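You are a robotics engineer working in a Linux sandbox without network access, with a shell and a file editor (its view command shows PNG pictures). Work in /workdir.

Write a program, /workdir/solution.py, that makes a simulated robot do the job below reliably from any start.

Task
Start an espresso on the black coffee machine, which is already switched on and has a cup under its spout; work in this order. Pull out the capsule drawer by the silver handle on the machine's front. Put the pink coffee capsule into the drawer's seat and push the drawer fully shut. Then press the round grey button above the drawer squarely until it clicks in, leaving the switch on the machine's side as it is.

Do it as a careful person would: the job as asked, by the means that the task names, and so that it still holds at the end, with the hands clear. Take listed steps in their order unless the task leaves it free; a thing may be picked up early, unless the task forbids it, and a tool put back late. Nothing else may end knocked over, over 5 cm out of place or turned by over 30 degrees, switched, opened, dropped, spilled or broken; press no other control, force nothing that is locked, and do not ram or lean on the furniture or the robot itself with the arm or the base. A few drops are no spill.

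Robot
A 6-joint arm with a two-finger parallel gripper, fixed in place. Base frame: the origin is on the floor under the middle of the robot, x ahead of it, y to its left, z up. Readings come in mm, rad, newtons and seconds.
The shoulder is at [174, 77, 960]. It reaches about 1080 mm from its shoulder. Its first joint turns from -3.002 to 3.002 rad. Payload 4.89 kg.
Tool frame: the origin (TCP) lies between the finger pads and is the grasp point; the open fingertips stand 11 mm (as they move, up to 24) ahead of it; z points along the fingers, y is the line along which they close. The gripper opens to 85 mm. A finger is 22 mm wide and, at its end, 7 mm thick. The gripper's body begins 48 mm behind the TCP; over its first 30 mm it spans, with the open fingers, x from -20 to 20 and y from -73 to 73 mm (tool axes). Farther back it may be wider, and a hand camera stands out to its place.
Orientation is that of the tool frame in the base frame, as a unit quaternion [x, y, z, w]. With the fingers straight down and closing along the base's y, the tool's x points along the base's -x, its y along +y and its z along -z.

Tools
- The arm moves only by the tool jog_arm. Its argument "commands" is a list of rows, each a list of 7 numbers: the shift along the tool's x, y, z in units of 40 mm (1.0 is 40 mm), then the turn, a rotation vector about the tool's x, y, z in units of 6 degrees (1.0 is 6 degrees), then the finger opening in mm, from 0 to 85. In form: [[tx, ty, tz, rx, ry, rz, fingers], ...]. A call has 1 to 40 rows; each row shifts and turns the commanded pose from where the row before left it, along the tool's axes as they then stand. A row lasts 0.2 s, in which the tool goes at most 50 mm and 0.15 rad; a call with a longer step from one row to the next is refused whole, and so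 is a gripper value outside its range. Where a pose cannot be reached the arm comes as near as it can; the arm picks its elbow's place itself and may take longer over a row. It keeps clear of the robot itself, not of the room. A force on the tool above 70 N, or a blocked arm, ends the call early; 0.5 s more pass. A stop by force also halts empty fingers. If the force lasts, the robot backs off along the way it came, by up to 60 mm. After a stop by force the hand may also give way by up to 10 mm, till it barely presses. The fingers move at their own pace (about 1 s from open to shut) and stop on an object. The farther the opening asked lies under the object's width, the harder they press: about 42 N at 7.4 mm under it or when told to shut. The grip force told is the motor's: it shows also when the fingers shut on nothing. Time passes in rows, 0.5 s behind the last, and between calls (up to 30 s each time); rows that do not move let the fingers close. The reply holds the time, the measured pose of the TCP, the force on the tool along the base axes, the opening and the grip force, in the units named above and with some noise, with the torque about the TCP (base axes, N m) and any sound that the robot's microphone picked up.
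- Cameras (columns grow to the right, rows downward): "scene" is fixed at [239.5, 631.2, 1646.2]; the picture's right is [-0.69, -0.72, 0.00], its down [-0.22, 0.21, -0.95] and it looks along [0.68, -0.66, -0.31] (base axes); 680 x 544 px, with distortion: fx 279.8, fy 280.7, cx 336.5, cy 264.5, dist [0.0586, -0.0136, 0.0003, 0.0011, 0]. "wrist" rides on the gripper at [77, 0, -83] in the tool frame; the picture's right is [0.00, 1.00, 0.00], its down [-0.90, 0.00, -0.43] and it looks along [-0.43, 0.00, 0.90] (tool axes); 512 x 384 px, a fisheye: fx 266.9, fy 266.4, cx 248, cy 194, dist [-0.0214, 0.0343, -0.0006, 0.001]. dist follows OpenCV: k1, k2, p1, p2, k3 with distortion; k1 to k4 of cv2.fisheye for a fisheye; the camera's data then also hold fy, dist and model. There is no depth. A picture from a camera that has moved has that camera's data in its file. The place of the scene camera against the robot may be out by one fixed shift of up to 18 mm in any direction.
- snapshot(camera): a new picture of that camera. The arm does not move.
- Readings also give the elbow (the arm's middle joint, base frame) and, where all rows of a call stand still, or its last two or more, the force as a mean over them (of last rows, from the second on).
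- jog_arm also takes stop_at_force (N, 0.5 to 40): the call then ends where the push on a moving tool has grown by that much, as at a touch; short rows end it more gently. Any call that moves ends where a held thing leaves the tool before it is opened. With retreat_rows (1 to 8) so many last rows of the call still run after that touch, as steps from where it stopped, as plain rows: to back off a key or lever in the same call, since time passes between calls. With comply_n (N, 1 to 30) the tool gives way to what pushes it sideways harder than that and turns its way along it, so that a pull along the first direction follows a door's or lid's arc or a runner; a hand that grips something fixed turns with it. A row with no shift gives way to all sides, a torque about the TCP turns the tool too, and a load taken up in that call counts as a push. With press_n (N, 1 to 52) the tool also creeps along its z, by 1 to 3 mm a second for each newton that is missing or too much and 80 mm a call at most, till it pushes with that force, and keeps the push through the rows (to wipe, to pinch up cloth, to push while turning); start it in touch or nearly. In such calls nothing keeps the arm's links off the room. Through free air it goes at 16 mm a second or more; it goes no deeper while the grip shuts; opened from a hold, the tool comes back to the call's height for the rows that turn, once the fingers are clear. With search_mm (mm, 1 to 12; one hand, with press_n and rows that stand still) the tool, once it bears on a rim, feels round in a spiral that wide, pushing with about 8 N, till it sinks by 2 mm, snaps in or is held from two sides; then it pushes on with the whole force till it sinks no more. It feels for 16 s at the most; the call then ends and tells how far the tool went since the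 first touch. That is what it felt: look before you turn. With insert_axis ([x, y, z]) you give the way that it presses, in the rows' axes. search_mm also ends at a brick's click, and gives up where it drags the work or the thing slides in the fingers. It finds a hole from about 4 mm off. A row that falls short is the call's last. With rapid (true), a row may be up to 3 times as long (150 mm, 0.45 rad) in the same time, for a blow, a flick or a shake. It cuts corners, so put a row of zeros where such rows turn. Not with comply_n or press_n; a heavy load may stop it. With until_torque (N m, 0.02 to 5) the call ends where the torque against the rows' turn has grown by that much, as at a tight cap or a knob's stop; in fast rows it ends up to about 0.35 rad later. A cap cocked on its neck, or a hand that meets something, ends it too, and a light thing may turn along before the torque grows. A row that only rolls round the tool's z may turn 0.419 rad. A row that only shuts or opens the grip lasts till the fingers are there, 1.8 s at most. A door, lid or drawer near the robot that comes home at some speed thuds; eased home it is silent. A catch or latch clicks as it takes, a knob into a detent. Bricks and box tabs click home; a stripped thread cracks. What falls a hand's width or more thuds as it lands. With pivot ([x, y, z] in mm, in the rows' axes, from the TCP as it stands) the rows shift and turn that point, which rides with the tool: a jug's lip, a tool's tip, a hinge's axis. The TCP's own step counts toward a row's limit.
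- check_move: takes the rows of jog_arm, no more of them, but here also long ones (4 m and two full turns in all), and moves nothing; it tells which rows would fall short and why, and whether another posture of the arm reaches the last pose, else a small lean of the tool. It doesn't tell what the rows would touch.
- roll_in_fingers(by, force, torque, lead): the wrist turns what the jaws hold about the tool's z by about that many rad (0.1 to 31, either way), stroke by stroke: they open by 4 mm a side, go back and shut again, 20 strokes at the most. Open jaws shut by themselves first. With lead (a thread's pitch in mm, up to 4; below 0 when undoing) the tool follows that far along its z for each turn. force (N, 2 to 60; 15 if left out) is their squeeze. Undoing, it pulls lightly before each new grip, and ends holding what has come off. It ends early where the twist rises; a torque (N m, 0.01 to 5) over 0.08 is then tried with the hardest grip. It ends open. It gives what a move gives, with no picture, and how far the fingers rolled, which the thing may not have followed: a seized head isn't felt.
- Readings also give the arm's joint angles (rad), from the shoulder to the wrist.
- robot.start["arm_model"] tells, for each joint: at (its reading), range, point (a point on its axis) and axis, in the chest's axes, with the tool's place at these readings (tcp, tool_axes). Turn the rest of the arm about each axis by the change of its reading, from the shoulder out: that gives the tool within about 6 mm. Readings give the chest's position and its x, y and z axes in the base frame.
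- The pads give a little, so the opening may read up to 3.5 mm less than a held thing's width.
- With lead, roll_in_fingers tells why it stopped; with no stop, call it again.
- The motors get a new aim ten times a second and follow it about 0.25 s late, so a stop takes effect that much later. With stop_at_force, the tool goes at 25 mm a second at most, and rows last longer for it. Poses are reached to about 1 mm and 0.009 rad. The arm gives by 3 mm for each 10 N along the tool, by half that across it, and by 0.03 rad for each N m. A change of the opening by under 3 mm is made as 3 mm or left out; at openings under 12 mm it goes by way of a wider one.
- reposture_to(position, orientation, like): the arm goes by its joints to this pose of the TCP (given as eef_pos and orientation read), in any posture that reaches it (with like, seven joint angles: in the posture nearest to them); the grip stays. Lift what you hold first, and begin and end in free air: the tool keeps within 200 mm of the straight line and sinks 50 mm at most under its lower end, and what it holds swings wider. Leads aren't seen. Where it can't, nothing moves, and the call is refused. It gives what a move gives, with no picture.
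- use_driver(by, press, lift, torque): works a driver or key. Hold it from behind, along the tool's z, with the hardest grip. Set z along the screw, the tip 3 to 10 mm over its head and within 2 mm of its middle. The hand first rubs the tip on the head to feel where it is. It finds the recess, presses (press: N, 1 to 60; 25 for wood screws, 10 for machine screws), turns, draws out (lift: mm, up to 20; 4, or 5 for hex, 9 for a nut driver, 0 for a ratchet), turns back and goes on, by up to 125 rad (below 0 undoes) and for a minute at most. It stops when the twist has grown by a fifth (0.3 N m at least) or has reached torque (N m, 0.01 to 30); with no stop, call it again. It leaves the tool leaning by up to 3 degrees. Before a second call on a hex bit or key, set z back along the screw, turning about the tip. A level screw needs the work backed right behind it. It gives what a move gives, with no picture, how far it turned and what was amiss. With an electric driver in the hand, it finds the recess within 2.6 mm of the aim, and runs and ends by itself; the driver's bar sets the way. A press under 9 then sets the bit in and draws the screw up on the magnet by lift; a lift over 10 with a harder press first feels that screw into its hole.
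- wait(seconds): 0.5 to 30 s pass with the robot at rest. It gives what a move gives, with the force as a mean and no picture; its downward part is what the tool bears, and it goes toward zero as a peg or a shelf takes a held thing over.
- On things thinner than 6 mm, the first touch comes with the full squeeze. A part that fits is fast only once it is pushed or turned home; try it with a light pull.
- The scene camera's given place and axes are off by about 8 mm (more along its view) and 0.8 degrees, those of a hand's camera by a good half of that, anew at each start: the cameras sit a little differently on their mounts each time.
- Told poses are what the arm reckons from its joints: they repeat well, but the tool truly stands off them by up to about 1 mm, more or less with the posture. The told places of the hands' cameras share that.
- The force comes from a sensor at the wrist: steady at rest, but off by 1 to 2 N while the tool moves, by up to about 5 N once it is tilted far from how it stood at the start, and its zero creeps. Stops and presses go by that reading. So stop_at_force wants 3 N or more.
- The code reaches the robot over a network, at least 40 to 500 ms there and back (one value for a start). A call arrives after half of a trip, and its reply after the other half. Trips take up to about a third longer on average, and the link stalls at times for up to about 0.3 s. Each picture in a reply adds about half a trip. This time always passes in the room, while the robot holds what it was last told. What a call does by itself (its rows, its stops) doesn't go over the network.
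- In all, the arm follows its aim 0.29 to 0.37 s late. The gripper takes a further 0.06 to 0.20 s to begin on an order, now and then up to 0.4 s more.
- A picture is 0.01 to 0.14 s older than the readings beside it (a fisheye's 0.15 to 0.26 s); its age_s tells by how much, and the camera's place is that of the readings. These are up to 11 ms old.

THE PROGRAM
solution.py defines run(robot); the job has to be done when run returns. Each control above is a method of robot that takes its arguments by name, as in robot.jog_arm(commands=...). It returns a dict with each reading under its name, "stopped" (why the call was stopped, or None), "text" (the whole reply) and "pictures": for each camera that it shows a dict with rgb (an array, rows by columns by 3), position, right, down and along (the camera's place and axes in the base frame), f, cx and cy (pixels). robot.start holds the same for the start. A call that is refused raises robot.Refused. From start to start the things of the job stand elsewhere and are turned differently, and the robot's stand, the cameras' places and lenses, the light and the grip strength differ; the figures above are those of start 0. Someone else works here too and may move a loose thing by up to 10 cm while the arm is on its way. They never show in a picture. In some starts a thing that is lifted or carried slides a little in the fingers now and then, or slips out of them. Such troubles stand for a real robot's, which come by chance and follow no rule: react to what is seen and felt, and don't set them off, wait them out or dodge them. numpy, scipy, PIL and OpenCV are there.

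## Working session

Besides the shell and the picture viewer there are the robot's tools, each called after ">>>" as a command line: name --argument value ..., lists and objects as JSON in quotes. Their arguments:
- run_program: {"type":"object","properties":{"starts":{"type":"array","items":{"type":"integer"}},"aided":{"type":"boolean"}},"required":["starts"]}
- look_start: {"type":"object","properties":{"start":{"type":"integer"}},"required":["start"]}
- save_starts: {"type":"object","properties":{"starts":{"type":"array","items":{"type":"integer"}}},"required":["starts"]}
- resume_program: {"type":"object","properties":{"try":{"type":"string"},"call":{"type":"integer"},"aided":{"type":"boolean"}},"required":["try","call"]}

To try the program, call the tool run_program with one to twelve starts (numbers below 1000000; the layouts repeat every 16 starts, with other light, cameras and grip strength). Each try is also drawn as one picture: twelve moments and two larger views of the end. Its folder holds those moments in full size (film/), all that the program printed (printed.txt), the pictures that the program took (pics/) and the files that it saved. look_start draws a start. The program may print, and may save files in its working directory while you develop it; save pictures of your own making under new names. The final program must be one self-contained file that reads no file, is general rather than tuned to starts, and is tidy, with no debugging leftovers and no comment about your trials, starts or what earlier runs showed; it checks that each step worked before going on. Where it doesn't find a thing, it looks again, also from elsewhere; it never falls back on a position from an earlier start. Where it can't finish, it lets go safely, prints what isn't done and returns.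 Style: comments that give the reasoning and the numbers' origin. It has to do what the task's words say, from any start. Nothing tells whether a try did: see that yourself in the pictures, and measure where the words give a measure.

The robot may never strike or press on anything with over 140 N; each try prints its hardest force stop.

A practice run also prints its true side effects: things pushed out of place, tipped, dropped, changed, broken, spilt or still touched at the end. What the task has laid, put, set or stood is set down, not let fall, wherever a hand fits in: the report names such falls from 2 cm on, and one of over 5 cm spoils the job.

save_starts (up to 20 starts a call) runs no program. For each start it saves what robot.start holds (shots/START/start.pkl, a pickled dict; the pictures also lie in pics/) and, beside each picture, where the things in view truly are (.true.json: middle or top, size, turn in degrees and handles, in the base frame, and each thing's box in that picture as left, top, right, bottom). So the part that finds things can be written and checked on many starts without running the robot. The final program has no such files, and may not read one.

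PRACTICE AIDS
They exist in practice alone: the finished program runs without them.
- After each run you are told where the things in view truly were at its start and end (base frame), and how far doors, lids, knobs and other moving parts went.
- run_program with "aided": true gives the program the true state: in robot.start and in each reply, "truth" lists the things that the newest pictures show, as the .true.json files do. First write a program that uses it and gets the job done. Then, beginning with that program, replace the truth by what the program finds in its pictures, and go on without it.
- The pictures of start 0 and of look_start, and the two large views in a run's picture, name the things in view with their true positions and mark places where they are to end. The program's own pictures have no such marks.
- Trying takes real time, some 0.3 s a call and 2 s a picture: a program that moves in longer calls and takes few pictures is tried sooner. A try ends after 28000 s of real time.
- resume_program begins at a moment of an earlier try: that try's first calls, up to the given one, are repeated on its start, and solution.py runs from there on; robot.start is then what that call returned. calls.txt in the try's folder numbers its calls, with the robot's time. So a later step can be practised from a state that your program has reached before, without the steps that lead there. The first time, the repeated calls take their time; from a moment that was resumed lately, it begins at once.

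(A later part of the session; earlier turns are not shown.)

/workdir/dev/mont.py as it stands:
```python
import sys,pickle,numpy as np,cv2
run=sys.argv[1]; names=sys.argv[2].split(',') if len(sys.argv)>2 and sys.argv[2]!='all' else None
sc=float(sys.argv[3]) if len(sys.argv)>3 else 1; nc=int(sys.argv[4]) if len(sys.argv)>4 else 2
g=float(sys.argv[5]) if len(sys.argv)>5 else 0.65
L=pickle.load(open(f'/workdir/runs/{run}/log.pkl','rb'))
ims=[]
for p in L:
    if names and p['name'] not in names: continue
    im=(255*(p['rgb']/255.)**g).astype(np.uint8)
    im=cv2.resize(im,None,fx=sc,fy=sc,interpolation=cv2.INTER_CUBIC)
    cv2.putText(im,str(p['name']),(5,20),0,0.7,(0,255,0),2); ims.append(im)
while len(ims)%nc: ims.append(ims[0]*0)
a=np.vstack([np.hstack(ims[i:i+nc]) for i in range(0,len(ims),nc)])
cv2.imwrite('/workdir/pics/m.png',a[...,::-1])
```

>>> run_program --starts '[1,2,3,5,7,11]' --aided true

```text
start 1: the program ran to its end; ended at 111 s after 72 calls; force stops 0; side effects: none; picture: runs/006_start1/film.png
truly, at the start (base frame, mm): capsule drawer middle [847.0, -125.0, 1118.0], slid to 0.0 (shut 0.0, open 110.0); coffee capsule middle [809.0, -403.0, 1040.0], turned -163.0 degrees; brew button middle [787.0, -105.0, 1185.0], slid to -0.0 (shut 0.0, open 4.0)
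truly, at the end (base frame, mm): capsule drawer middle [847.0, -125.0, 1118.0], slid to 0.0 (shut 0.0, open 110.0); capsule seat top [854.0, -125.0, 1105.0], turned -90.0 degrees; brew button middle [787.0, -105.0, 1185.0], slid to -0.0 (shut 0.0, open 4.0); espresso cup middle [845.0, -136.0, 1008.0], turned -90.0 degrees; coffee capsule middle [796.0, -300.0, 1040.0], turned -90.0 degrees; coffee capsule middle [856.0, -300.0, 1040.0], turned -90.0 degrees; coffee machine switch middle [940.0, -42.0, 1070.0], turned to 70.0 degrees (shut 0.0, open 70.0); coffee capsule middle [914.0, -320.0, 1040.0], turned -90.0 degrees; roll of interfacing tape middle [674.0, 80.0, 867.0], turned -90.0 degrees; sugar box middle [984.0, -330.0, 1067.0], turned -100.0 degrees; pack of insoles middle [995.0, 149.0, 1209.0], turned -88.0 degrees; sweetener box middle [984.0, -408.0, 1073.0], turned -100.0 degrees; water tank middle [1060.0, -125.0, 967.0], turned -90.0 degrees
truly, parts that move: capsule drawer slides from 0 (shut) to 110 (open) mm: 0 at the start, 0 to 110 on the way, 0 at the end; brew button slides from 0 (shut) to 4 (open) mm: -0 at the start, -0 to 4 on the way, -0 at the end; coffee machine switch turns from 0 (shut) to 70 (open) degrees: 70 at the start, 70 to 70 on the way, 70 at the end
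 1121.0], 0), ([796.0, -300.0, 1040.0], 0), ([856.0, -300.0, 1040.0], 0), ([914.0, -320.0, 1040.0], 0)]
grip 54 54.4 0.2 [0.4, 0.3, -0.3]
[([744.0, -126.0, 1120.0], 0), ([796.0, -300.0, 1040.0], 0), ([856.0, -300.0, 1040.0], 0), ([914.0, -320.0, 1040.0], 0)]
move [ 733. -125. 1190.] -> [ 733.3 -124.6 1190.1] err 0.29 F [0.7, 0.2, -0.5] w 54.4 q [-0.443, 0.202, 0.0, 1.382, 1.981, 1.393, -0.408] None 
[([744.0, -126.0, 1120.0], 0), ([796.0, -300.0, 1040.0], 0), ([856.0, -300.0, 1040.0], 0), ([914.0, -320.0, 1040.0], 0)]
move [ 613. -125. 1225.] -> [ 612.7 -125.8 1225. ] err 0.53 F [0.3, 0.5, -0.8] w 36.4 q [-0.663, -0.213, 0.0, 1.888, 2.342, 1.114, 0.283] None 
move [ 622.5 -125.  1136.6] -> [ 622.4 -125.  1136.1] err 0.33 F [-0.2, 0.7, -1.4] w 36.4 q [-0.754, 0.033, 0.0, 2.327, 3.571, 0.848, 1.325] None 
move [ 659.2 -125.  1126.8] -> [ 659.6 -125.1 1127. ] err 0.31 F [-0.7, 0.6, -1.0] w 36.4 q [-0.681, 0.145, 0.0, 2.243, 3.632, 0.923, 1.368] None 
grip 0 9.5 30.4 [-0.7, 0.1, -1.1]
move [ 759.5 -125.1 1127.1] -> [ 758.2 -124.9 1126.9] err 0.86 F [-3.6, 1.0, -1.2] w 9.5 q [-0.536, 0.346, 0.0, 1.972, 3.59, 1.073, 1.419] None 
[]
move [ 778.2 -124.9 1126.9] -> [ 769.7 -124.9 1127. ] err 0.34 F [-1.4, 1.9, -1.1] w 9.5 q [-0.522, 0.365, 0.0, 1.941, 3.58, 1.093, 1.422] stopped in row 13: the force on the tool changed by as much as was asked; the commanded pose now lies on the row's line, as far along as the tool got 
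["stopped in row 13: the force on the tool changed by as much as was asked; the commanded pose now lies on the row's line, as far along as the tool got"]
grip 36 35.7 0.1 [-0.9, 1.0, -1.1]
move [ 718.  -125.  1140.5] -> [ 718.2 -124.5 1140.5] err 0.37 F [-0.2, 0.5, -1.2] w 36.0 q [-0.59, 0.241, 0.0, 2.072, 3.569, 1.011, 1.4] None 
move [ 723. -105. 1185.] -> [ 722.4 -104.3 1184.4] err 0.28 F [-0.6, 0.8, -2.3] w 0.0 q [-0.56, 0.326, 0.0, 2.035, 3.934, 1.007, 1.574] None 
move [ 751. -105. 1185.] -> [ 751.8 -105.5 1185.2] err 0.28 F [-0.4, 0.8, -1.9] w 0.0 q [-0.527, 0.38, 0.0, 1.95, 3.903, 1.042, 1.574] None 
move [ 768. -105. 1185.] -> [ 763.3 -105.4 1185.8] err 0.57 F [-12.3, -0.9, -1.8] w 0.0 q [-0.508, 0.396, 0.0, 1.916, 3.875, 1.07, 1.564] None 
['heard: click']
move [ 703. -105. 1185.] -> [ 707.8 -104.7 1184.8] err 0.16 F [0.1, 1.9, -1.9] w 0.0 q [-0.578, 0.298, 0.0, 2.075, 3.948, 0.991, 1.574] None 
[]
move [ 663. -125. 1145.] -> [ 663.  -124.9 1144.6] err 0.28 F [-1.0, 1.2, -1.5] w 85.3 q [-0.691, 0.316, 0.0, 2.211, 4.102, 0.881, 1.576] None

start 2: the program ran to its end; ended at 111 s after 72 calls; force stops 0; side effects: none; picture: runs/006_start2/film.png
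truly, at the start (base frame, mm): capsule drawer middle [797.0, -125.0, 1118.0], slid to 0.0 (shut 0.0, open 110.0); coffee capsule middle [758.0, -464.0, 1040.0], turned -76.0 degrees; capsule seat top [804.0, -125.0, 1105.0], turned -90.0 degrees; brew button middle [737.0, -105.0, 1185.0], slid to -0.0 (shut 0.0, open 4.0)
truly, at the end (base frame, mm): capsule drawer middle [797.0, -125.0, 1118.0], slid to 0.0 (shut 0.0, open 110.0); coffee capsule middle [882.0, -430.0, 1040.0], turned -60.0 degrees; capsule seat top [804.0, -125.0, 1105.0], turned -90.0 degrees; brew button middle [737.0, -105.0, 1185.0], slid to -0.0 (shut 0.0, open 4.0); espresso cup middle [795.0, -136.0, 1008.0], turned -90.0 degrees; coffee capsule middle [754.0, -300.0, 1040.0], turned -90.0 degrees; coffee capsule middle [814.0, -300.0, 1040.0], turned -90.0 degrees; coffee machine switch middle [890.0, -42.0, 1070.0], turned to 70.0 degrees (shut 0.0, open 70.0); coffee capsule middle [872.0, -320.0, 1040.0], turned -90.0 degrees; roll of interfacing tape middle [624.0, 80.0, 867.0], turned -90.0 degrees; sugar box middle [942.0, -330.0, 1067.0], turned -100.0 degrees; pack of insoles middle [945.0, 149.0, 1209.0], turned -88.0 degrees; sweetener box middle [942.0, -408.0, 1073.0], turned -100.0 degrees; water tank middle [1010.0, -125.0, 967.0], turned -90.0 degrees
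truly, parts that move: capsule drawer slides from 0 (shut) to 110 (open) mm: 0 at the start, 0 to 110 on the way, 0 at the end; brew button slides from 0 (shut) to 4 (open) mm: -0 at the start, -0 to 4 on the way, -0 at the end; coffee machine switch turns from 0 (shut) to 70 (open) degrees: 70 at the start, 70 to 70 on the way, 70 at the end
.0, 1040.0], 0), ([754.0, -300.0, 1040.0], 0), ([814.0, -300.0, 1040.0], 0), ([872.0, -320.0, 1040.0], 0)]
grip 54 54.4 0.0 [-0.3, -0.3, 1.1]
[([882.0, -430.0, 1040.0], 0), ([754.0, -300.0, 1040.0], 0), ([814.0, -300.0, 1040.0], 0), ([872.0, -320.0, 1040.0], 0)]
move [ 683. -125. 1190.] -> [ 683.  -125.1 1189.7] err 0.24 F [-0.8, 0.3, -2.0] w 54.4 q [-0.489, 0.079, 0.0, 1.525, 1.998, 1.374, -0.45] None 
[([882.0, -430.0, 1040.0], 0), ([754.0, -300.0, 1040.0], 0), ([814.0, -300.0, 1040.0], 0), ([872.0, -320.0, 1040.0], 0)]
move [ 563. -125. 1225.] -> [ 562.5 -125.6 1223.9] err 0.6 F [-0.9, 0.7, -2.6] w 36.4 q [-0.756, -0.346, 0.0, 1.979, 2.26, 1.054, 0.195] None 
move [ 572.5 -125.  1136.6] -> [ 572.3 -125.2 1136.8] err 0.17 F [-1.1, 0.4, -2.3] w 36.4 q [-0.874, -0.103, 0.0, 2.452, 3.522, 0.74, 1.267] None 
move [ 609.2 -125.  1126.8] -> [ 609.3 -124.4 1126.9] err 0.33 F [-0.9, 1.1, -2.3] w 36.4 q [-0.78, 0.024, 0.0, 2.372, 3.604, 0.827, 1.316] None 
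grip 0 9.5 31.8 [-0.3, 0.1, -2.4]
move [ 709.3 -124.4 1127. ] -> [ 708.  -124.3 1127.1] err 0.19 F [-5.1, 2.9, -2.4] w 9.5 q [-0.604, 0.244, 0.0, 2.112, 3.608, 0.995, 1.388] None 
[]
move [ 728.  -124.3 1127.1] -> [ 719.6 -124.3 1127. ] err 0.0 F [-4.1, 2.7, -2.3] w 9.5 q [-0.59, 0.267, 0.0, 2.08, 3.602, 1.009, 1.393] stopped in row 13: the force on the tool changed by as much as was asked; the commanded pose now lies on the row's line, as far along as the tool got 
["stopped in row 13: the force on the tool changed by as much as was asked; the commanded pose now lies on the row's line, as far along as the tool got"]
grip 36 35.6 0.1 [-1.0, 0.9, -1.9]
move [ 668.  -125.  1140.5] -> [ 667.8 -125.  1141. ] err 0.45 F [-0.9, 0.5, -2.2] w 36.0 q [-0.67, 0.131, 0.0, 2.204, 3.571, 0.923, 1.36] None 
move [ 673. -105. 1185.] -> [ 672.4 -104.9 1184.9] err 0.0 F [-0.4, 0.3, -1.7] w 0.0 q [-0.632, 0.229, 0.0, 2.173, 3.971, 0.939, 1.571] None 
move [ 701. -105. 1185.] -> [ 700.7 -104.9 1184.8] err 0.0 F [-0.9, 0.3, -1.8] w 0.0 q [-0.588, 0.283, 0.0, 2.094, 3.948, 0.983, 1.571] None 
move [ 718. -105. 1185.] -> [ 713.6 -105.2 1185.4] err 0.0 F [-13.0, -0.1, -1.7] w 0.0 q [-0.571, 0.307, 0.0, 2.058, 3.934, 1.0, 1.571] None 
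['heard: click']
move [ 653. -105. 1185.] -> [ 658.3 -104.8 1184.2] err 0.0 F [-0.5, 0.4, -2.0] w 0.0 q [-0.656, 0.201, 0.0, 2.211, 3.983, 0.915, 1.573] None 
[]
move [ 613. -125. 1145.] -> [ 612.5 -124.8 1145.6] err 0.16 F [-0.5, 0.0, -1.5] w 84.8 q [-0.792, 0.222, 0.0, 2.346, 4.14, 0.782, 1.573] None

start 3: the program ran to its end; ended at 133 s after 72 calls; force stops 0; side effects: none; picture: runs/006_start3/film.png
truly, at the start (base frame, mm): capsule drawer middle [797.0, -75.0, 1118.0], slid to 0.0 (shut 0.0, open 110.0); brew button middle [737.0, -55.0, 1185.0], slid to -0.0 (shut 0.0, open 4.0)
truly, at the end (base frame, mm): capsule drawer middle [797.0, -75.0, 1118.0], slid to 0.0 (shut 0.0, open 110.0); capsule seat top [804.0, -75.0, 1105.0], turned -90.0 degrees; brew button middle [737.0, -55.0, 1185.0], slid to -0.0 (shut 0.0, open 4.0); espresso cup middle [795.0, -86.0, 1008.0], turned -90.0 degrees; coffee capsule middle [758.0, -250.0, 1040.0], turned -90.0 degrees; coffee capsule middle [818.0, -250.0, 1040.0], turned -90.0 degrees; coffee machine switch middle [890.0, 8.0, 1070.0], turned to 70.0 degrees (shut 0.0, open 70.0); coffee capsule middle [876.0, -270.0, 1040.0], turned -90.0 degrees; sugar box middle [946.0, -280.0, 1067.0], turned -100.0 degrees; pack of insoles middle [945.0, 199.0, 1209.0], turned -88.0 degrees; sweetener box middle [946.0, -358.0, 1073.0], turned -100.0 degrees
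truly, parts that move: capsule drawer slides from 0 (shut) to 110 (open) mm: 0 at the start, 0 to 110 on the way, 0 at the end; brew button slides from 0 (shut) to 4 (open) mm: -0 at the start, -0 to 3.3 on the way, -0 at the end; coffee machine switch turns from 0 (shut) to 70 (open) degrees: 70 at the start, 70 to 70 on the way, 70 at the end
-74.8 1190.4] err 0.27 F [0.3, 0.7, 0.3] w 54.1 q [-0.4, 0.056, 0.0, 1.552, 2.018, 1.408, -0.361] None 
[([694.0, -76.0, 1120.0], 0), ([758.0, -250.0, 1040.0], 0), ([818.0, -250.0, 1040.0], 0), ([876.0, -270.0, 1040.0], 0)]
move [ 563.  -75. 1225.] -> [ 563.4  -75.  1224.1] err 0.1 F [0.8, 1.7, -0.1] w 36.1 q [-0.627, -0.375, 0.0, 2.007, 2.313, 1.145, 0.312] None 
move [ 572.5  -75.  1136.6] -> [ 572.4  -75.2 1136.5] err 0.18 F [1.0, 1.6, 0.3] w 36.1 q [-0.744, -0.134, 0.0, 2.487, 3.574, 0.862, 1.339] None 
move [ 609.2  -75.  1126.8] -> [ 609.   -74.4 1127.3] err 0.18 F [0.4, 1.4, 0.1] w 36.1 q [-0.656, -0.003, 0.0, 2.405, 3.648, 0.944, 1.375] None 
grip 0 9.7 25.7 [2.8, 0.7, 2.2]
move [ 709.1  -74.6 1127.1] -> [ 708.2  -74.3 1127. ] err 1.01 F [-1.5, 0.6, -0.3] w 9.7 q [-0.496, 0.223, 0.0, 2.14, 3.636, 1.107, 1.426] None 
[]
move [ 728.2  -74.3 1127. ] -> [ 719.5  -74.3 1127.3] err 0.16 F [-0.6, 1.7, -0.4] w 9.7 q [-0.48, 0.246, 0.0, 2.108, 3.63, 1.124, 1.431] stopped in row 12: the force on the tool changed by as much as was asked; the commanded pose now lies on the row's line, as far along as the tool got 
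['heard: thud', "stopped in row 12: the force on the tool changed by as much as was asked; the commanded pose now lies on the row's line, as far along as the tool got"]
grip 36 36.1 0.0 [0.6, 1.5, -0.5]
move [ 668.   -75.  1140.5] -> [ 667.1  -74.9 1140.7] err 0.54 F [1.2, 1.5, -0.2] w 36.1 q [-0.555, 0.112, 0.0, 2.238, 3.62, 1.038, 1.422] None 
move [ 673.  -55. 1185.] -> [ 673.8  -54.7 1184.6] err 0.28 F [0.7, 1.1, -0.5] w 0.0 q [-0.51, 0.208, 0.0, 2.197, 3.974, 1.063, 1.566] None 
move [ 701.  -55. 1185.] -> [ 700.1  -55.3 1185. ] err 0.44 F [1.1, 1.8, -0.4] w 0.0 q [-0.482, 0.26, 0.0, 2.124, 3.951, 1.084, 1.574] None 
move [ 718.  -55. 1185.] -> [ 712.5  -54.9 1185.2] err 0.43 F [-1.9, 1.1, -0.4] w 0.0 q [-0.461, 0.29, 0.0, 2.089, 3.955, 1.114, 1.576] stopped in row 9: the force on the tool changed by as much as was asked; the commanded pose now lies on the row's line, as far along as the tool got 
['heard: click', "stopped in row 9: the force on the tool changed by as much as was asked; the commanded pose now lies on the row's line, as far along as the tool got"]
move [ 653.  -55. 1185.] -> [ 654.5  -55.6 1185.4] err 0.41 F [1.6, 1.0, -0.8] w 0.0 q [-0.545, 0.164, 0.0, 2.25, 3.978, 1.021, 1.566] None 
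[]
move [ 613.  -75. 1145.] -> [ 613.   -74.9 1145.2] err 0.28 F [1.3, 1.7, -0.1] w 85.1 q [-0.667, 0.195, 0.0, 2.388, 4.154, 0.906, 1.567] None

start 5: the program ran to its end; ended at 126 s after 72 calls; force stops 0; side effects: none; picture: runs/006_start5/film.png
truly, at the start (base frame, mm): capsule drawer middle [747.0, -75.0, 1118.0], slid to 0.0 (shut 0.0, open 110.0); coffee capsule middle [727.0, -420.0, 1040.0], turned -74.0 degrees
truly, at the end (base frame, mm): capsule drawer middle [747.0, -75.0, 1118.0], slid to 0.0 (shut 0.0, open 110.0); coffee capsule middle [792.0, -335.0, 1042.0], turned -61.0 degrees; capsule seat top [754.0, -75.0, 1105.0], turned -90.0 degrees; brew button middle [687.0, -55.0, 1185.0], slid to -0.0 (shut 0.0, open 4.0); espresso cup middle [745.0, -86.0, 1008.0], turned -90.0 degrees; coffee capsule middle [704.0, -250.0, 1040.0], turned -90.0 degrees; coffee capsule middle [764.0, -250.0, 1040.0], turned -90.0 degrees; coffee machine switch middle [840.0, 8.0, 1070.0], turned to 70.0 degrees (shut 0.0, open 70.0); coffee capsule middle [822.0, -270.0, 1040.0], turned -90.0 degrees; sugar box middle [892.0, -280.0, 1067.0], turned -100.0 degrees; pack of insoles middle [895.0, 199.0, 1209.0], turned -88.0 degrees; sweetener box middle [892.0, -358.0, 1073.0], turned -100.0 degrees
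truly, parts that move: capsule drawer slides from 0 (shut) to 110 (open) mm: 0 at the start, 0 to 110 on the way, 0 at the end; brew button slides from 0 (shut) to 4 (open) mm: -0 at the start, -0 to 4 on the way, -0 at the end; coffee machine switch turns from 0 (shut) to 70 (open) degrees: 70 at the start, 70 to 70 on the way, 70 at the end
792.0, -335.0, 1042.0], 75), ([704.0, -250.0, 1040.0], 0), ([764.0, -250.0, 1040.0], 0), ([822.0, -270.0, 1040.0], 0)]
grip 54 54.0 0.0 [2.1, 1.2, 4.3]
[([792.0, -335.0, 1042.0], 75), ([704.0, -250.0, 1040.0], 0), ([764.0, -250.0, 1040.0], 0), ([822.0, -270.0, 1040.0], 0)]
move [ 633.  -75. 1190.] -> [ 633.2  -75.4 1188.9] err 0.26 F [2.0, -0.4, 0.4] w 54.4 q [-0.445, -0.061, 0.0, 1.67, 2.005, 1.386, -0.414] None 
[([792.0, -335.0, 1042.0], 75), ([704.0, -250.0, 1040.0], 0), ([764.0, -250.0, 1040.0], 0), ([822.0, -270.0, 1040.0], 0)]
move [ 513.  -75. 1225.] -> [ 512.3  -74.7 1225.4] err 0.19 F [3.3, -0.1, 0.4] w 36.3 q [-0.738, -0.529, 0.0, 2.075, 2.185, 1.077, 0.218] None 
move [ 522.5  -75.  1136.6] -> [ 522.6  -75.5 1136.1] err 0.18 F [4.5, 0.2, 1.0] w 36.3 q [-0.909, -0.33, 0.0, 2.609, 3.438, 0.702, 1.246] None 
move [ 559.2  -75.  1126.8] -> [ 558.9  -74.2 1126.9] err 0.18 F [3.6, 0.1, 1.4] w 36.3 q [-0.782, -0.154, 0.0, 2.534, 3.59, 0.82, 1.316] None 
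grip 0 9.6 37.8 [5.0, -0.8, 1.9]
move [ 660.1  -74.7 1127. ] -> [ 658.5  -74.6 1127.1] err 0.23 F [1.2, -3.0, 1.5] w 9.6 q [-0.571, 0.12, 0.0, 2.276, 3.662, 1.021, 1.403] None 
[]
move [ 678.5  -74.6 1127.1] -> [ 670.1  -74.5 1127.1] err 0.0 F [1.9, -3.5, 1.2] w 9.6 q [-0.553, 0.147, 0.0, 2.244, 3.66, 1.038, 1.408] stopped in row 13: the force on the tool changed by as much as was asked; the commanded pose now lies on the row's line, as far along as the tool got 
["stopped in row 13: the force on the tool changed by as much as was asked; the commanded pose now lies on the row's line, as far along as the tool got"]
grip 36 35.5 0.2 [3.7, 0.1, 1.0]
move [ 618.   -75.  1140.5] -> [ 618.1  -74.9 1141.5] err 0.27 F [3.7, 0.3, 1.1] w 35.5 q [-0.642, -0.014, 0.0, 2.363, 3.595, 0.951, 1.375] None 
move [ 623.  -55. 1185.] -> [ 622.9  -55.2 1184.4] err 0.23 F [4.1, -0.2, 0.3] w 0.0 q [-0.593, 0.103, 0.0, 2.335, 4.013, 0.977, 1.573] None 
move [ 651.  -55. 1185.] -> [ 651.5  -54.8 1185.3] err 0.32 F [3.8, -0.4, 1.1] w 0.0 q [-0.545, 0.157, 0.0, 2.258, 3.979, 1.028, 1.571] None 
move [ 668.  -55. 1185.] -> [ 663.4  -55.3 1184.5] err 0.0 F [-8.1, 1.0, 1.3] w 0.0 q [-0.527, 0.19, 0.0, 2.225, 3.986, 1.045, 1.573] None 
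['heard: click']
move [ 603.  -55. 1185.] -> [ 607.2  -54.7 1184.9] err 0.19 F [4.6, 0.0, 1.4] w 0.0 q [-0.623, 0.066, 0.0, 2.377, 4.018, 0.948, 1.574] None 
[]
move [ 563.  -75. 1145.] -> [ 563.3  -75.2 1145.5] err 0.43 F [4.2, 0.0, 1.0] w 85.1 q [-0.799, 0.084, 0.0, 2.52, 4.171, 0.766, 1.569] None

start 7: the program ran to its end; ended at 111 s after 72 calls; force stops 0; side effects: none; picture: runs/006_start7/film.png
truly, at the start (base frame, mm): capsule drawer middle [652.0, 546.0, 1118.0], slid to 0.0 (shut 0.0, open 110.0); coffee capsule middle [793.0, 345.0, 1040.0], turned 111.0 degrees; capsule seat top [657.0, 551.0, 1105.0], turned -45.0 degrees; brew button middle [595.0, 518.0, 1185.0], slid to -0.0 (shut 0.0, open 4.0); fitting room curtain middle [705.0, -124.0, 1135.0], its own corners [[1231.0, 423.0, 22.0], [215.0, -714.0, 23.0], [209.0, -619.0, 2250.0], [1202.0, 375.0, 2250.0]], 3% lying open
truly, at the end (base frame, mm): capsule drawer middle [652.0, 546.0, 1118.0], slid to 0.0 (shut 0.0, open 110.0); capsule seat top [657.0, 551.0, 1105.0], turned -45.0 degrees; brew button middle [595.0, 518.0, 1185.0], slid to -0.0 (shut 0.0, open 4.0); espresso cup middle [658.0, 537.0, 1008.0], turned -45.0 degrees; coffee capsule middle [723.0, 370.0, 1040.0], turned -45.0 degrees; coffee capsule middle [766.0, 413.0, 1040.0], turned -45.0 degrees; coffee machine switch middle [659.0, 671.0, 1070.0], turned to 70.0 degrees (shut 0.0, open 70.0); coffee capsule middle [821.0, 439.0, 1040.0], turned -45.0 degrees; roll of interfacing tape middle [384.0, 569.0, 867.0], turned -45.0 degrees; sugar box middle [877.0, 482.0, 1067.0], turned -55.0 degrees; sweetener box middle [933.0, 427.0, 1073.0], turned -55.0 degrees; pack of insoles middle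 [563.0, 845.0, 1209.0], turned -43.0 degrees; water tank middle [802.0, 697.0, 967.0], turned -45.0 degrees
truly, parts that move: capsule drawer slides from 0 (shut) to 110 (open) mm: 0 at the start, 0 to 110 on the way, 0 at the end; brew button slides from 0 (shut) to 4 (open) mm: -0 at the start, -0 to 3.9 on the way, -0 at the end; coffee machine switch turns from 0 (shut) to 70 (open) degrees: 70 at the start, 70 to 70 on the way, 70 at the end
0. ] err 0.1 F [-0.5, 0.0, -0.7] w 54.0 q [0.499, 0.216, 0.0, 1.372, 2.009, 1.452, -0.262] None 
[([579.0, 473.0, 1120.0], 0), ([723.0, 370.0, 1040.0], 0), ([766.0, 413.0, 1040.0], 0), ([821.0, 439.0, 1040.0], 0)]
move [ 486.7  380.7 1225. ] -> [ 486.1  380.7 1225.7] err 0.5 F [-0.5, 0.0, -0.6] w 36.0 q [0.361, -0.202, 0.0, 1.892, 2.428, 1.271, 0.48] None 
move [ 493.5  387.5 1136.6] -> [ 493.9  387.4 1136.3] err 0.2 F [-2.4, 1.2, 0.3] w 36.0 q [0.298, 0.045, 0.0, 2.325, 3.644, 1.103, 1.431] None 
move [ 519.4  413.4 1126.8] -> [ 519.3  413.  1126.8] err 0.33 F [-2.1, 0.8, 0.0] w 36.0 q [0.346, 0.15, 0.0, 2.239, 3.669, 1.148, 1.445] None 
grip 0 9.7 33.0 [-2.6, 1.0, 2.0]
move [ 590.   483.6 1127.3] -> [ 588.8  482.4 1127.2] err 0.44 F [-7.7, 0.8, 1.7] w 9.7 q [0.442, 0.353, 0.0, 1.96, 3.606, 1.248, 1.473] None 
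[]
move [ 602.9  496.5 1127.2] -> [ 596.9  491.  1127. ] err 0.0 F [-5.3, 0.2, 0.1] w 9.7 q [0.449, 0.375, 0.0, 1.925, 3.594, 1.257, 1.477] stopped in row 13: the force on the tool changed by as much as was asked; the commanded pose now lies on the row's line, as far along as the tool got 
['heard: thud', "stopped in row 13: the force on the tool changed by as much as was asked; the commanded pose now lies on the row's line, as far along as the tool got"]
grip 36 35.6 0.0 [-2.7, 0.5, -0.4]
move [ 561.   455.  1140.5] -> [ 561.2  455.2 1140.1] err 0.12 F [-2.7, 1.2, -0.1] w 35.6 q [0.405, 0.251, 0.0, 2.059, 3.599, 1.203, 1.468] None 
move [ 550.4  472.7 1185. ] -> [ 549.9  472.6 1185.1] err 0.24 F [-3.5, 1.4, -0.5] w 0.0 q [0.449, 0.333, 0.0, 2.018, 3.922, 1.234, 1.567] None 
move [ 570.2  492.5 1185. ] -> [ 570.1  492.6 1185.1] err 0.24 F [-3.2, 1.5, 0.7] w 0.0 q [0.468, 0.389, 0.0, 1.934, 3.89, 1.255, 1.567] None 
move [ 582.2  504.5 1185. ] -> [ 578.9  500.8 1185. ] err 0.33 F [-4.3, -1.2, 1.1] w 0.0 q [0.476, 0.41, 0.0, 1.899, 3.876, 1.264, 1.576] stopped in row 9: the force on the tool changed by as much as was asked; the commanded pose now lies on the row's line, as far along as the tool got 
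['heard: click', "stopped in row 9: the force on the tool changed by as much as was asked; the commanded pose now lies on the row's line, as far along as the tool got"]
move [ 536.2  458.5 1185. ] -> [ 536.8  459.5 1184.6] err 0.18 F [-3.1, 2.0, 0.3] w 0.0 q [0.433, 0.3, 0.0, 2.072, 3.944, 1.218, 1.567] None 
[]
move [ 522.1  416.1 1145. ] -> [ 521.8  415.5 1145.1] err 0.36 F [-3.0, 2.0, -0.2] w 85.3 q [0.337, 0.311, 0.0, 2.217, 4.102, 1.117, 1.571] None

start 11: the program ran to its end; ended at 126 s after 72 calls; force stops 0; side effects: none; picture: runs/006_start11/film.png
truly, at the start (base frame, mm): capsule drawer middle [847.0, -175.0, 1118.0], slid to 0.0 (shut 0.0, open 110.0); coffee capsule middle [795.0, -520.0, 1040.0], turned 51.0 degrees; capsule seat top [854.0, -175.0, 1105.0], turned -90.0 degrees; brew button middle [787.0, -155.0, 1185.0], slid to -0.0 (shut 0.0, open 4.0)
truly, at the end (base frame, mm): capsule drawer middle [847.0, -175.0, 1118.0], slid to 0.0 (shut 0.0, open 110.0); capsule seat top [854.0, -175.0, 1105.0], turned -90.0 degrees; brew button middle [787.0, -155.0, 1185.0], slid to -0.0 (shut 0.0, open 4.0); espresso cup middle [845.0, -186.0, 1008.0], turned -90.0 degrees; coffee capsule middle [782.0, -350.0, 1040.0], turned -90.0 degrees; coffee capsule middle [842.0, -350.0, 1040.0], turned -90.0 degrees; coffee machine switch middle [940.0, -92.0, 1070.0], turned to 70.0 degrees (shut 0.0, open 70.0); coffee capsule middle [900.0, -370.0, 1040.0], turned -90.0 degrees; roll of interfacing tape middle [674.0, 30.0, 867.0], turned -90.0 degrees; sugar box middle [970.0, -380.0, 1067.0], turned -100.0 degrees; sweetener box middle [970.0, -458.0, 1073.0], turned -100.0 degrees; pack of insoles middle [995.0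, 99.0, 1209.0], turned -88.0 degrees; water tank middle [1060.0, -175.0, 967.0], turned -90.0 degrees
truly, parts that move: capsule drawer slides from 0 (shut) to 110 (open) mm: 0 at the start, 0 to 110 on the way, 0 at the end; brew button slides from 0 (shut) to 4 (open) mm: -0 at the start, -0 to 4 on the way, -0 at the end; coffee machine switch turns from 0 (shut) to 70 (open) degrees: 70 at the start, 70 to 70 on the way, 70 at the end
1.0], 0), ([782.0, -350.0, 1040.0], 0), ([842.0, -350.0, 1040.0], 0), ([900.0, -370.0, 1040.0], 0)]
grip 54 53.6 0.2 [0.0, 0.0, 0.1]
[([745.0, -174.0, 1120.0], 0), ([782.0, -350.0, 1040.0], 0), ([842.0, -350.0, 1040.0], 0), ([900.0, -370.0, 1040.0], 0)]
move [ 733. -175. 1190.] -> [ 732.8 -175.1 1189.8] err 0.13 F [0.4, 0.3, -0.3] w 53.6 q [-0.525, 0.229, 0.0, 1.347, 1.963, 1.356, -0.482] None 
[([745.0, -174.0, 1120.0], 0), ([782.0, -350.0, 1040.0], 0), ([842.0, -350.0, 1040.0], 0), ([900.0, -370.0, 1040.0], 0)]
move [ 613. -175. 1225.] -> [ 613.1 -174.9 1225.3] err 0.38 F [1.3, 0.1, -0.1] w 35.6 q [-0.757, -0.171, 0.0, 1.845, 2.299, 1.059, 0.192] None 
move [ 622.5 -175.  1136.6] -> [ 622.3 -175.5 1136. ] err 0.18 F [1.5, -1.0, -0.5] w 35.6 q [-0.857, 0.079, 0.0, 2.281, 3.543, 0.752, 1.281] None 
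move [ 659.2 -175.  1126.8] -> [ 659.3 -175.4 1127.5] err 0.08 F [1.5, -0.9, -0.4] w 35.6 q [-0.784, 0.178, 0.0, 2.197, 3.585, 0.822, 1.318] None 
grip 0 9.7 21.8 [0.8, -0.8, -0.4]
move [ 759.3 -175.4 1127.1] -> [ 757.7 -175.8 1127. ] err 0.16 F [-2.2, -2.6, -0.2] w 9.7 q [-0.635, 0.37, 0.0, 1.93, 3.548, 0.96, 1.375] None 
[]
move [ 777.7 -175.8 1127. ] -> [ 768.9 -175.8 1126.8] err 0.09 F [-1.1, -3.2, -0.3] w 9.7 q [-0.623, 0.391, 0.0, 1.897, 3.538, 0.97, 1.379] stopped in row 13: the force on the tool changed by as much as was asked; the commanded pose now lies on the row's line, as far along as the tool got 
["stopped in row 13: the force on the tool changed by as much as was asked; the commanded pose now lies on the row's line, as far along as the tool got"]
grip 36 36.1 0.1 [1.2, -0.7, -0.6]
move [ 718.  -175.  1140.5] -> [ 718.6 -175.1 1140.6] err 0.35 F [1.5, -0.7, -0.6] w 36.1 q [-0.689, 0.272, 0.0, 2.026, 3.536, 0.906, 1.363] None 
move [ 723. -155. 1185.] -> [ 722.6 -154.4 1184.7] err 0.43 F [1.7, -0.9, -0.5] w 0.0 q [-0.654, 0.351, 0.0, 1.991, 3.91, 0.918, 1.564] None 
move [ 751. -155. 1185.] -> [ 751.6 -155.4 1184.7] err 0.44 F [1.7, -0.5, -0.7] w 0.0 q [-0.621, 0.407, 0.0, 1.908, 3.883, 0.942, 1.573] None 
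move [ 768. -155. 1185.] -> [ 762.8 -155.4 1185.4] err 0.16 F [-12.9, -0.7, -0.5] w 0.0 q [-0.602, 0.426, 0.0, 1.876, 3.869, 0.97, 1.573] None 
['heard: click']
move [ 703. -155. 1185.] -> [ 707.6 -154.7 1184.2] err 0.69 F [2.1, -0.9, -0.5] w 0.0 q [-0.677, 0.332, 0.0, 2.032, 3.943, 0.897, 1.567] None 
[]
move [ 663. -175. 1145.] -> [ 662.9 -174.7 1145.6] err 0.4 F [1.8, -1.1, -0.3] w 85.1 q [-0.794, 0.344, 0.0, 2.155, 4.067, 0.773, 1.573] None
```

```bash
cd /workdir; for s in 2 5; do echo == $s; sed 's/ q \[[^]]*\]//; s/), (\[.*//' runs/006_start$s/printed.txt | cut -c1-130 | sed -n 23,47p; done; python3 dev/mont.py 006_start5 t2,c2,t3,t4 0.9 4 0.7; cp pics/m.png pics/m5.png;  python3 dev/mont.py 006_start2 t2,c2,t3,t4 0.9 4 0.7; python3 -c "
import cv2,numpy as np
cv2.imwrite('pics/m.png',np.vstack([cv2.imread('pics/m.png'),cv2.imread('pics/m5.png')]))"
```

```text
== 2
move [ 726.3 -442.9 1137.6] -> [ 726.7 -442.7 1137.7] err 0.34 F [-1.0, 1.3, -1.4] w 85.1 None 
[([758.0, -464.0, 1040.0], 0
move [ 742.2 -453.5 1096.8] -> [ 741.7 -453.3 1097.1] err 0.23 F [-1.3, 1.2, -0.8] w 64.4 None 
[([848.0, -422.0, 1040.0], 0
move [ 848. -422. 1058.] -> [ 821.  -429.4 1069. ] err 0.15 F [-1.7, 1.8, 0.7] w 64.4 stopped in row 10: the force on the tool cha
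grip 41 41.6 0.0 [-0.8, 1.6, -1.0]
move [ 820.6 -430.3 1107.5] -> [ 820.4 -430.2 1107.7] err 0.3 F [-1.0, 1.4, -1.6] w 41.6 None 
[]
[([882.0, -430.0, 1040.0], 0
move [ 760.4 -430.2 1190. ] -> [ 760.1 -430.4 1189.6] err 0.36 F [-1.3, 2.0, -1.1] w 41.2 None 
[]
[([882.0, -430.0, 1040.0], 0
move [ 673. -125. 1185.] -> [ 671.9 -125.4 1184. ] err 0.39 F [-0.3, 0.3, -1.7] w 41.2 None 
[]
[([882.0, -430.0, 1040.0], 0
move [ 694. -125. 1175.] -> [ 694.  -125.4 1174.7] err 0.12 F [-0.9, 0.5, -1.5] w 41.2 None 
[]
[([882.0, -430.0, 1040.0], 0
move [ 694. -125. 1130.] -> [ 693.4 -124.8 1130.5] err 0.54 F [-0.4, 0.8, -0.5] w 41.6 stopped in row 15: the force on the tool ch
["stopped in row 15: the force on the tool changed by as much as was asked; the commanded pose now lies on the row's line, as far 
[([882.0, -430.0, 1040.0], 0
grip 54 54.4 0.0 [-0.3, -0.3, 1.1]
[([882.0, -430.0, 1040.0], 0
move [ 683. -125. 1190.] -> [ 683.  -125.1 1189.7] err 0.24 F [-0.8, 0.3, -2.0] w 54.4 None 
[([882.0, -430.0, 1040.0], 0
== 5
move [ 694.8 -399.7 1137.6] -> [ 695.4 -399.  1137.1] err 0.37 F [1.1, 1.1, 0.7] w 85.1 None 
[([727.0, -420.0, 1040.0], 0
move [ 710.9 -409.9 1096.8] -> [ 711.4 -410.2 1097.2] err 0.34 F [1.5, 0.8, 0.9] w 64.0 None 
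[([777.0, -337.0, 1040.0], 0
move [ 777. -337. 1058.] -> [ 750.  -365.8 1075.4] err 0.65 F [0.1, 0.8, 4.7] w 64.8 stopped in row 8: the force on the tool chang
grip 41 41.4 0.1 [0.7, 0.3, 1.4]
move [ 750.1 -366.  1113.2] -> [ 750.3 -365.8 1113.5] err 0.37 F [1.2, 1.0, 0.5] w 41.4 None 
[]
[([792.0, -335.0, 1042.0], 75
move [ 690.3 -365.8 1190. ] -> [ 689.8 -365.5 1189.9] err 0.14 F [1.3, 0.3, 0.5] w 41.4 None 
[]
[([792.0, -335.0, 1042.0], 75
move [ 623.  -75. 1185.] -> [ 623.2  -74.2 1183.8] err 0.35 F [1.2, 0.2, 0.4] w 41.4 None 
[]
[([792.0, -335.0, 1042.0], 75
move [ 644.  -75. 1175.] -> [ 644.1  -75.4 1174.7] err 0.17 F [1.6, 0.2, 0.5] w 41.4 None 
[]
[([792.0, -335.0, 1042.0], 75
move [ 644.  -75. 1130.] -> [ 643.9  -75.6 1130.9] err 0.12 F [1.7, -0.3, 1.6] w 41.4 None 
[]
[([792.0, -335.0, 1042.0], 75
grip 54 54.0 0.0 [2.1, 1.2, 4.3]
[([792.0, -335.0, 1042.0], 75
move [ 633.  -75. 1190.] -> [ 633.2  -75.4 1188.9] err 0.26 F [2.0, -0.4, 0.4] w 54.4 None 
[([792.0, -335.0, 1042.0], 75
```

View /workdir/pics/m.png

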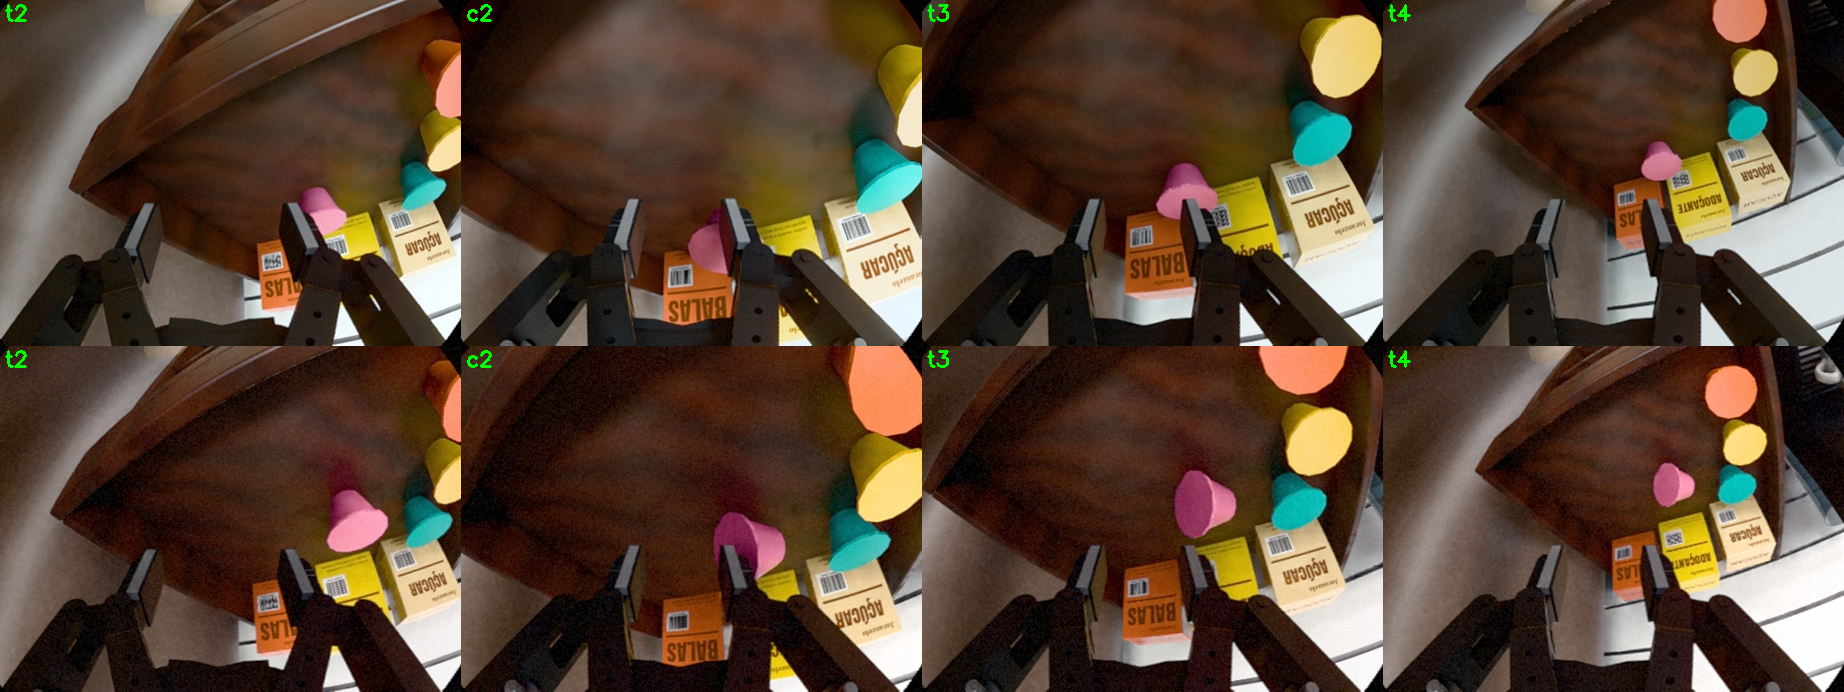

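```bash
cd /workdir; cat > dev/data.py <<'E'
import pickle,numpy as np,cv2,glob
def load(run):
    L=pickle.load(open(f'/workdir/runs/{run}/log.pkl','rb'))
    D={p['name']:p for p in L}
    d=None
    for p in L:
        for t in p['truth'] or []:
            if t['name']=='capsule drawer' and d is None: d=t
    n=-np.array(d['axis']);n/=np.linalg.norm(n);l=np.cross([0,0,1],n)
    B=np.array(d['handles'][0])+7*n+20*l+[0,0,60]
    return D,B,n,l
def proj(p,X):
    X=np.atleast_2d(X)-p['position']
    c=X@np.array([p['right'],p['down'],p['along']]).T
    r=np.hypot(c[:,0],c[:,1]);th=np.arctan2(r,c[:,2]);k=p['dist']
    td=th*(1+k[0]*th**2+k[1]*th**4+k[2]*th**6+k[3]*th**8)
    return np.c_[p['cx']+p['f']*td*c[:,0]/r,p['cy']+p['fy']*td*c[:,1]/r]
E
cat > dev/z1.py <<'E'
from data import *
rows=[]
for s in (1,2,3,5,7,11):
    D,B,n,l=load(f'006_start{s}')
    p=D['mA'];print(s,p['f'],p['fy'],p['cx'],p['cy'],p['dist'],(p['R'].T@(p['position']-p['tcp'])).round(1),(p['R'].T@p['along']).round(3),(p['R'].T@p['right']).round(3))
    row=[]
    for nm in ('s0g','m0','mB','mA','mC','mE','mD'):
        p=D[nm]
        if nm=='s0g' and s==7:p=D['s1']
        u=proj(p,B-25*l)[0]
        h=int(np.linalg.norm(proj(p,B+25*l)[0]-u))+2
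        im=cv2.getRectSubPix(p['rgb'],(2*h,2*h),tuple(np.round(u)))
        row.append(cv2.resize(im,(240,240),interpolation=cv2.INTER_CUBIC))
    rows.append(np.hstack(row))
cv2.imwrite('../pics/m.png',np.vstack(rows)[...,::-1])
E
cd dev; python3 z1.py
```

```text
1 266.9 266.4 248.0 194.0 [-0.0214  0.0343 -0.0006  0.001 ] [ 77.9   0.  -82. ] [-0.432 -0.     0.902] [0. 1. 0.]
2 266.9 266.4 248.0 194.0 [-0.0214  0.0343 -0.0006  0.001 ] [ 77.7  -0.  -82.1] [-0.43   0.     0.903] [-0.001  1.    -0.   ]
3 266.9 266.4 248.0 194.0 [-0.0214  0.0343 -0.0006  0.001 ] [ 78.1   0.1 -81.8] [-0.431  0.     0.902] [-0.  1. -0.]
5 266.9 266.4 248.0 194.0 [-0.0214  0.0343 -0.0006  0.001 ] [ 77.5  -0.2 -82. ] [-0.43   0.002  0.903] [ 0.003  1.    -0.001]
7 266.9 266.4 248.0 194.0 [-0.0214  0.0343 -0.0006  0.001 ] [ 77.6   0.2 -81.9] [-0.431  0.     0.902] [-0.  1. -0.]
11 266.9 266.4 248.0 194.0 [-0.0214  0.0343 -0.0006  0.001 ] [ 77.8  -0.1 -82.4] [-0.431  0.002  0.902] [ 0.001  1.    -0.001]
```

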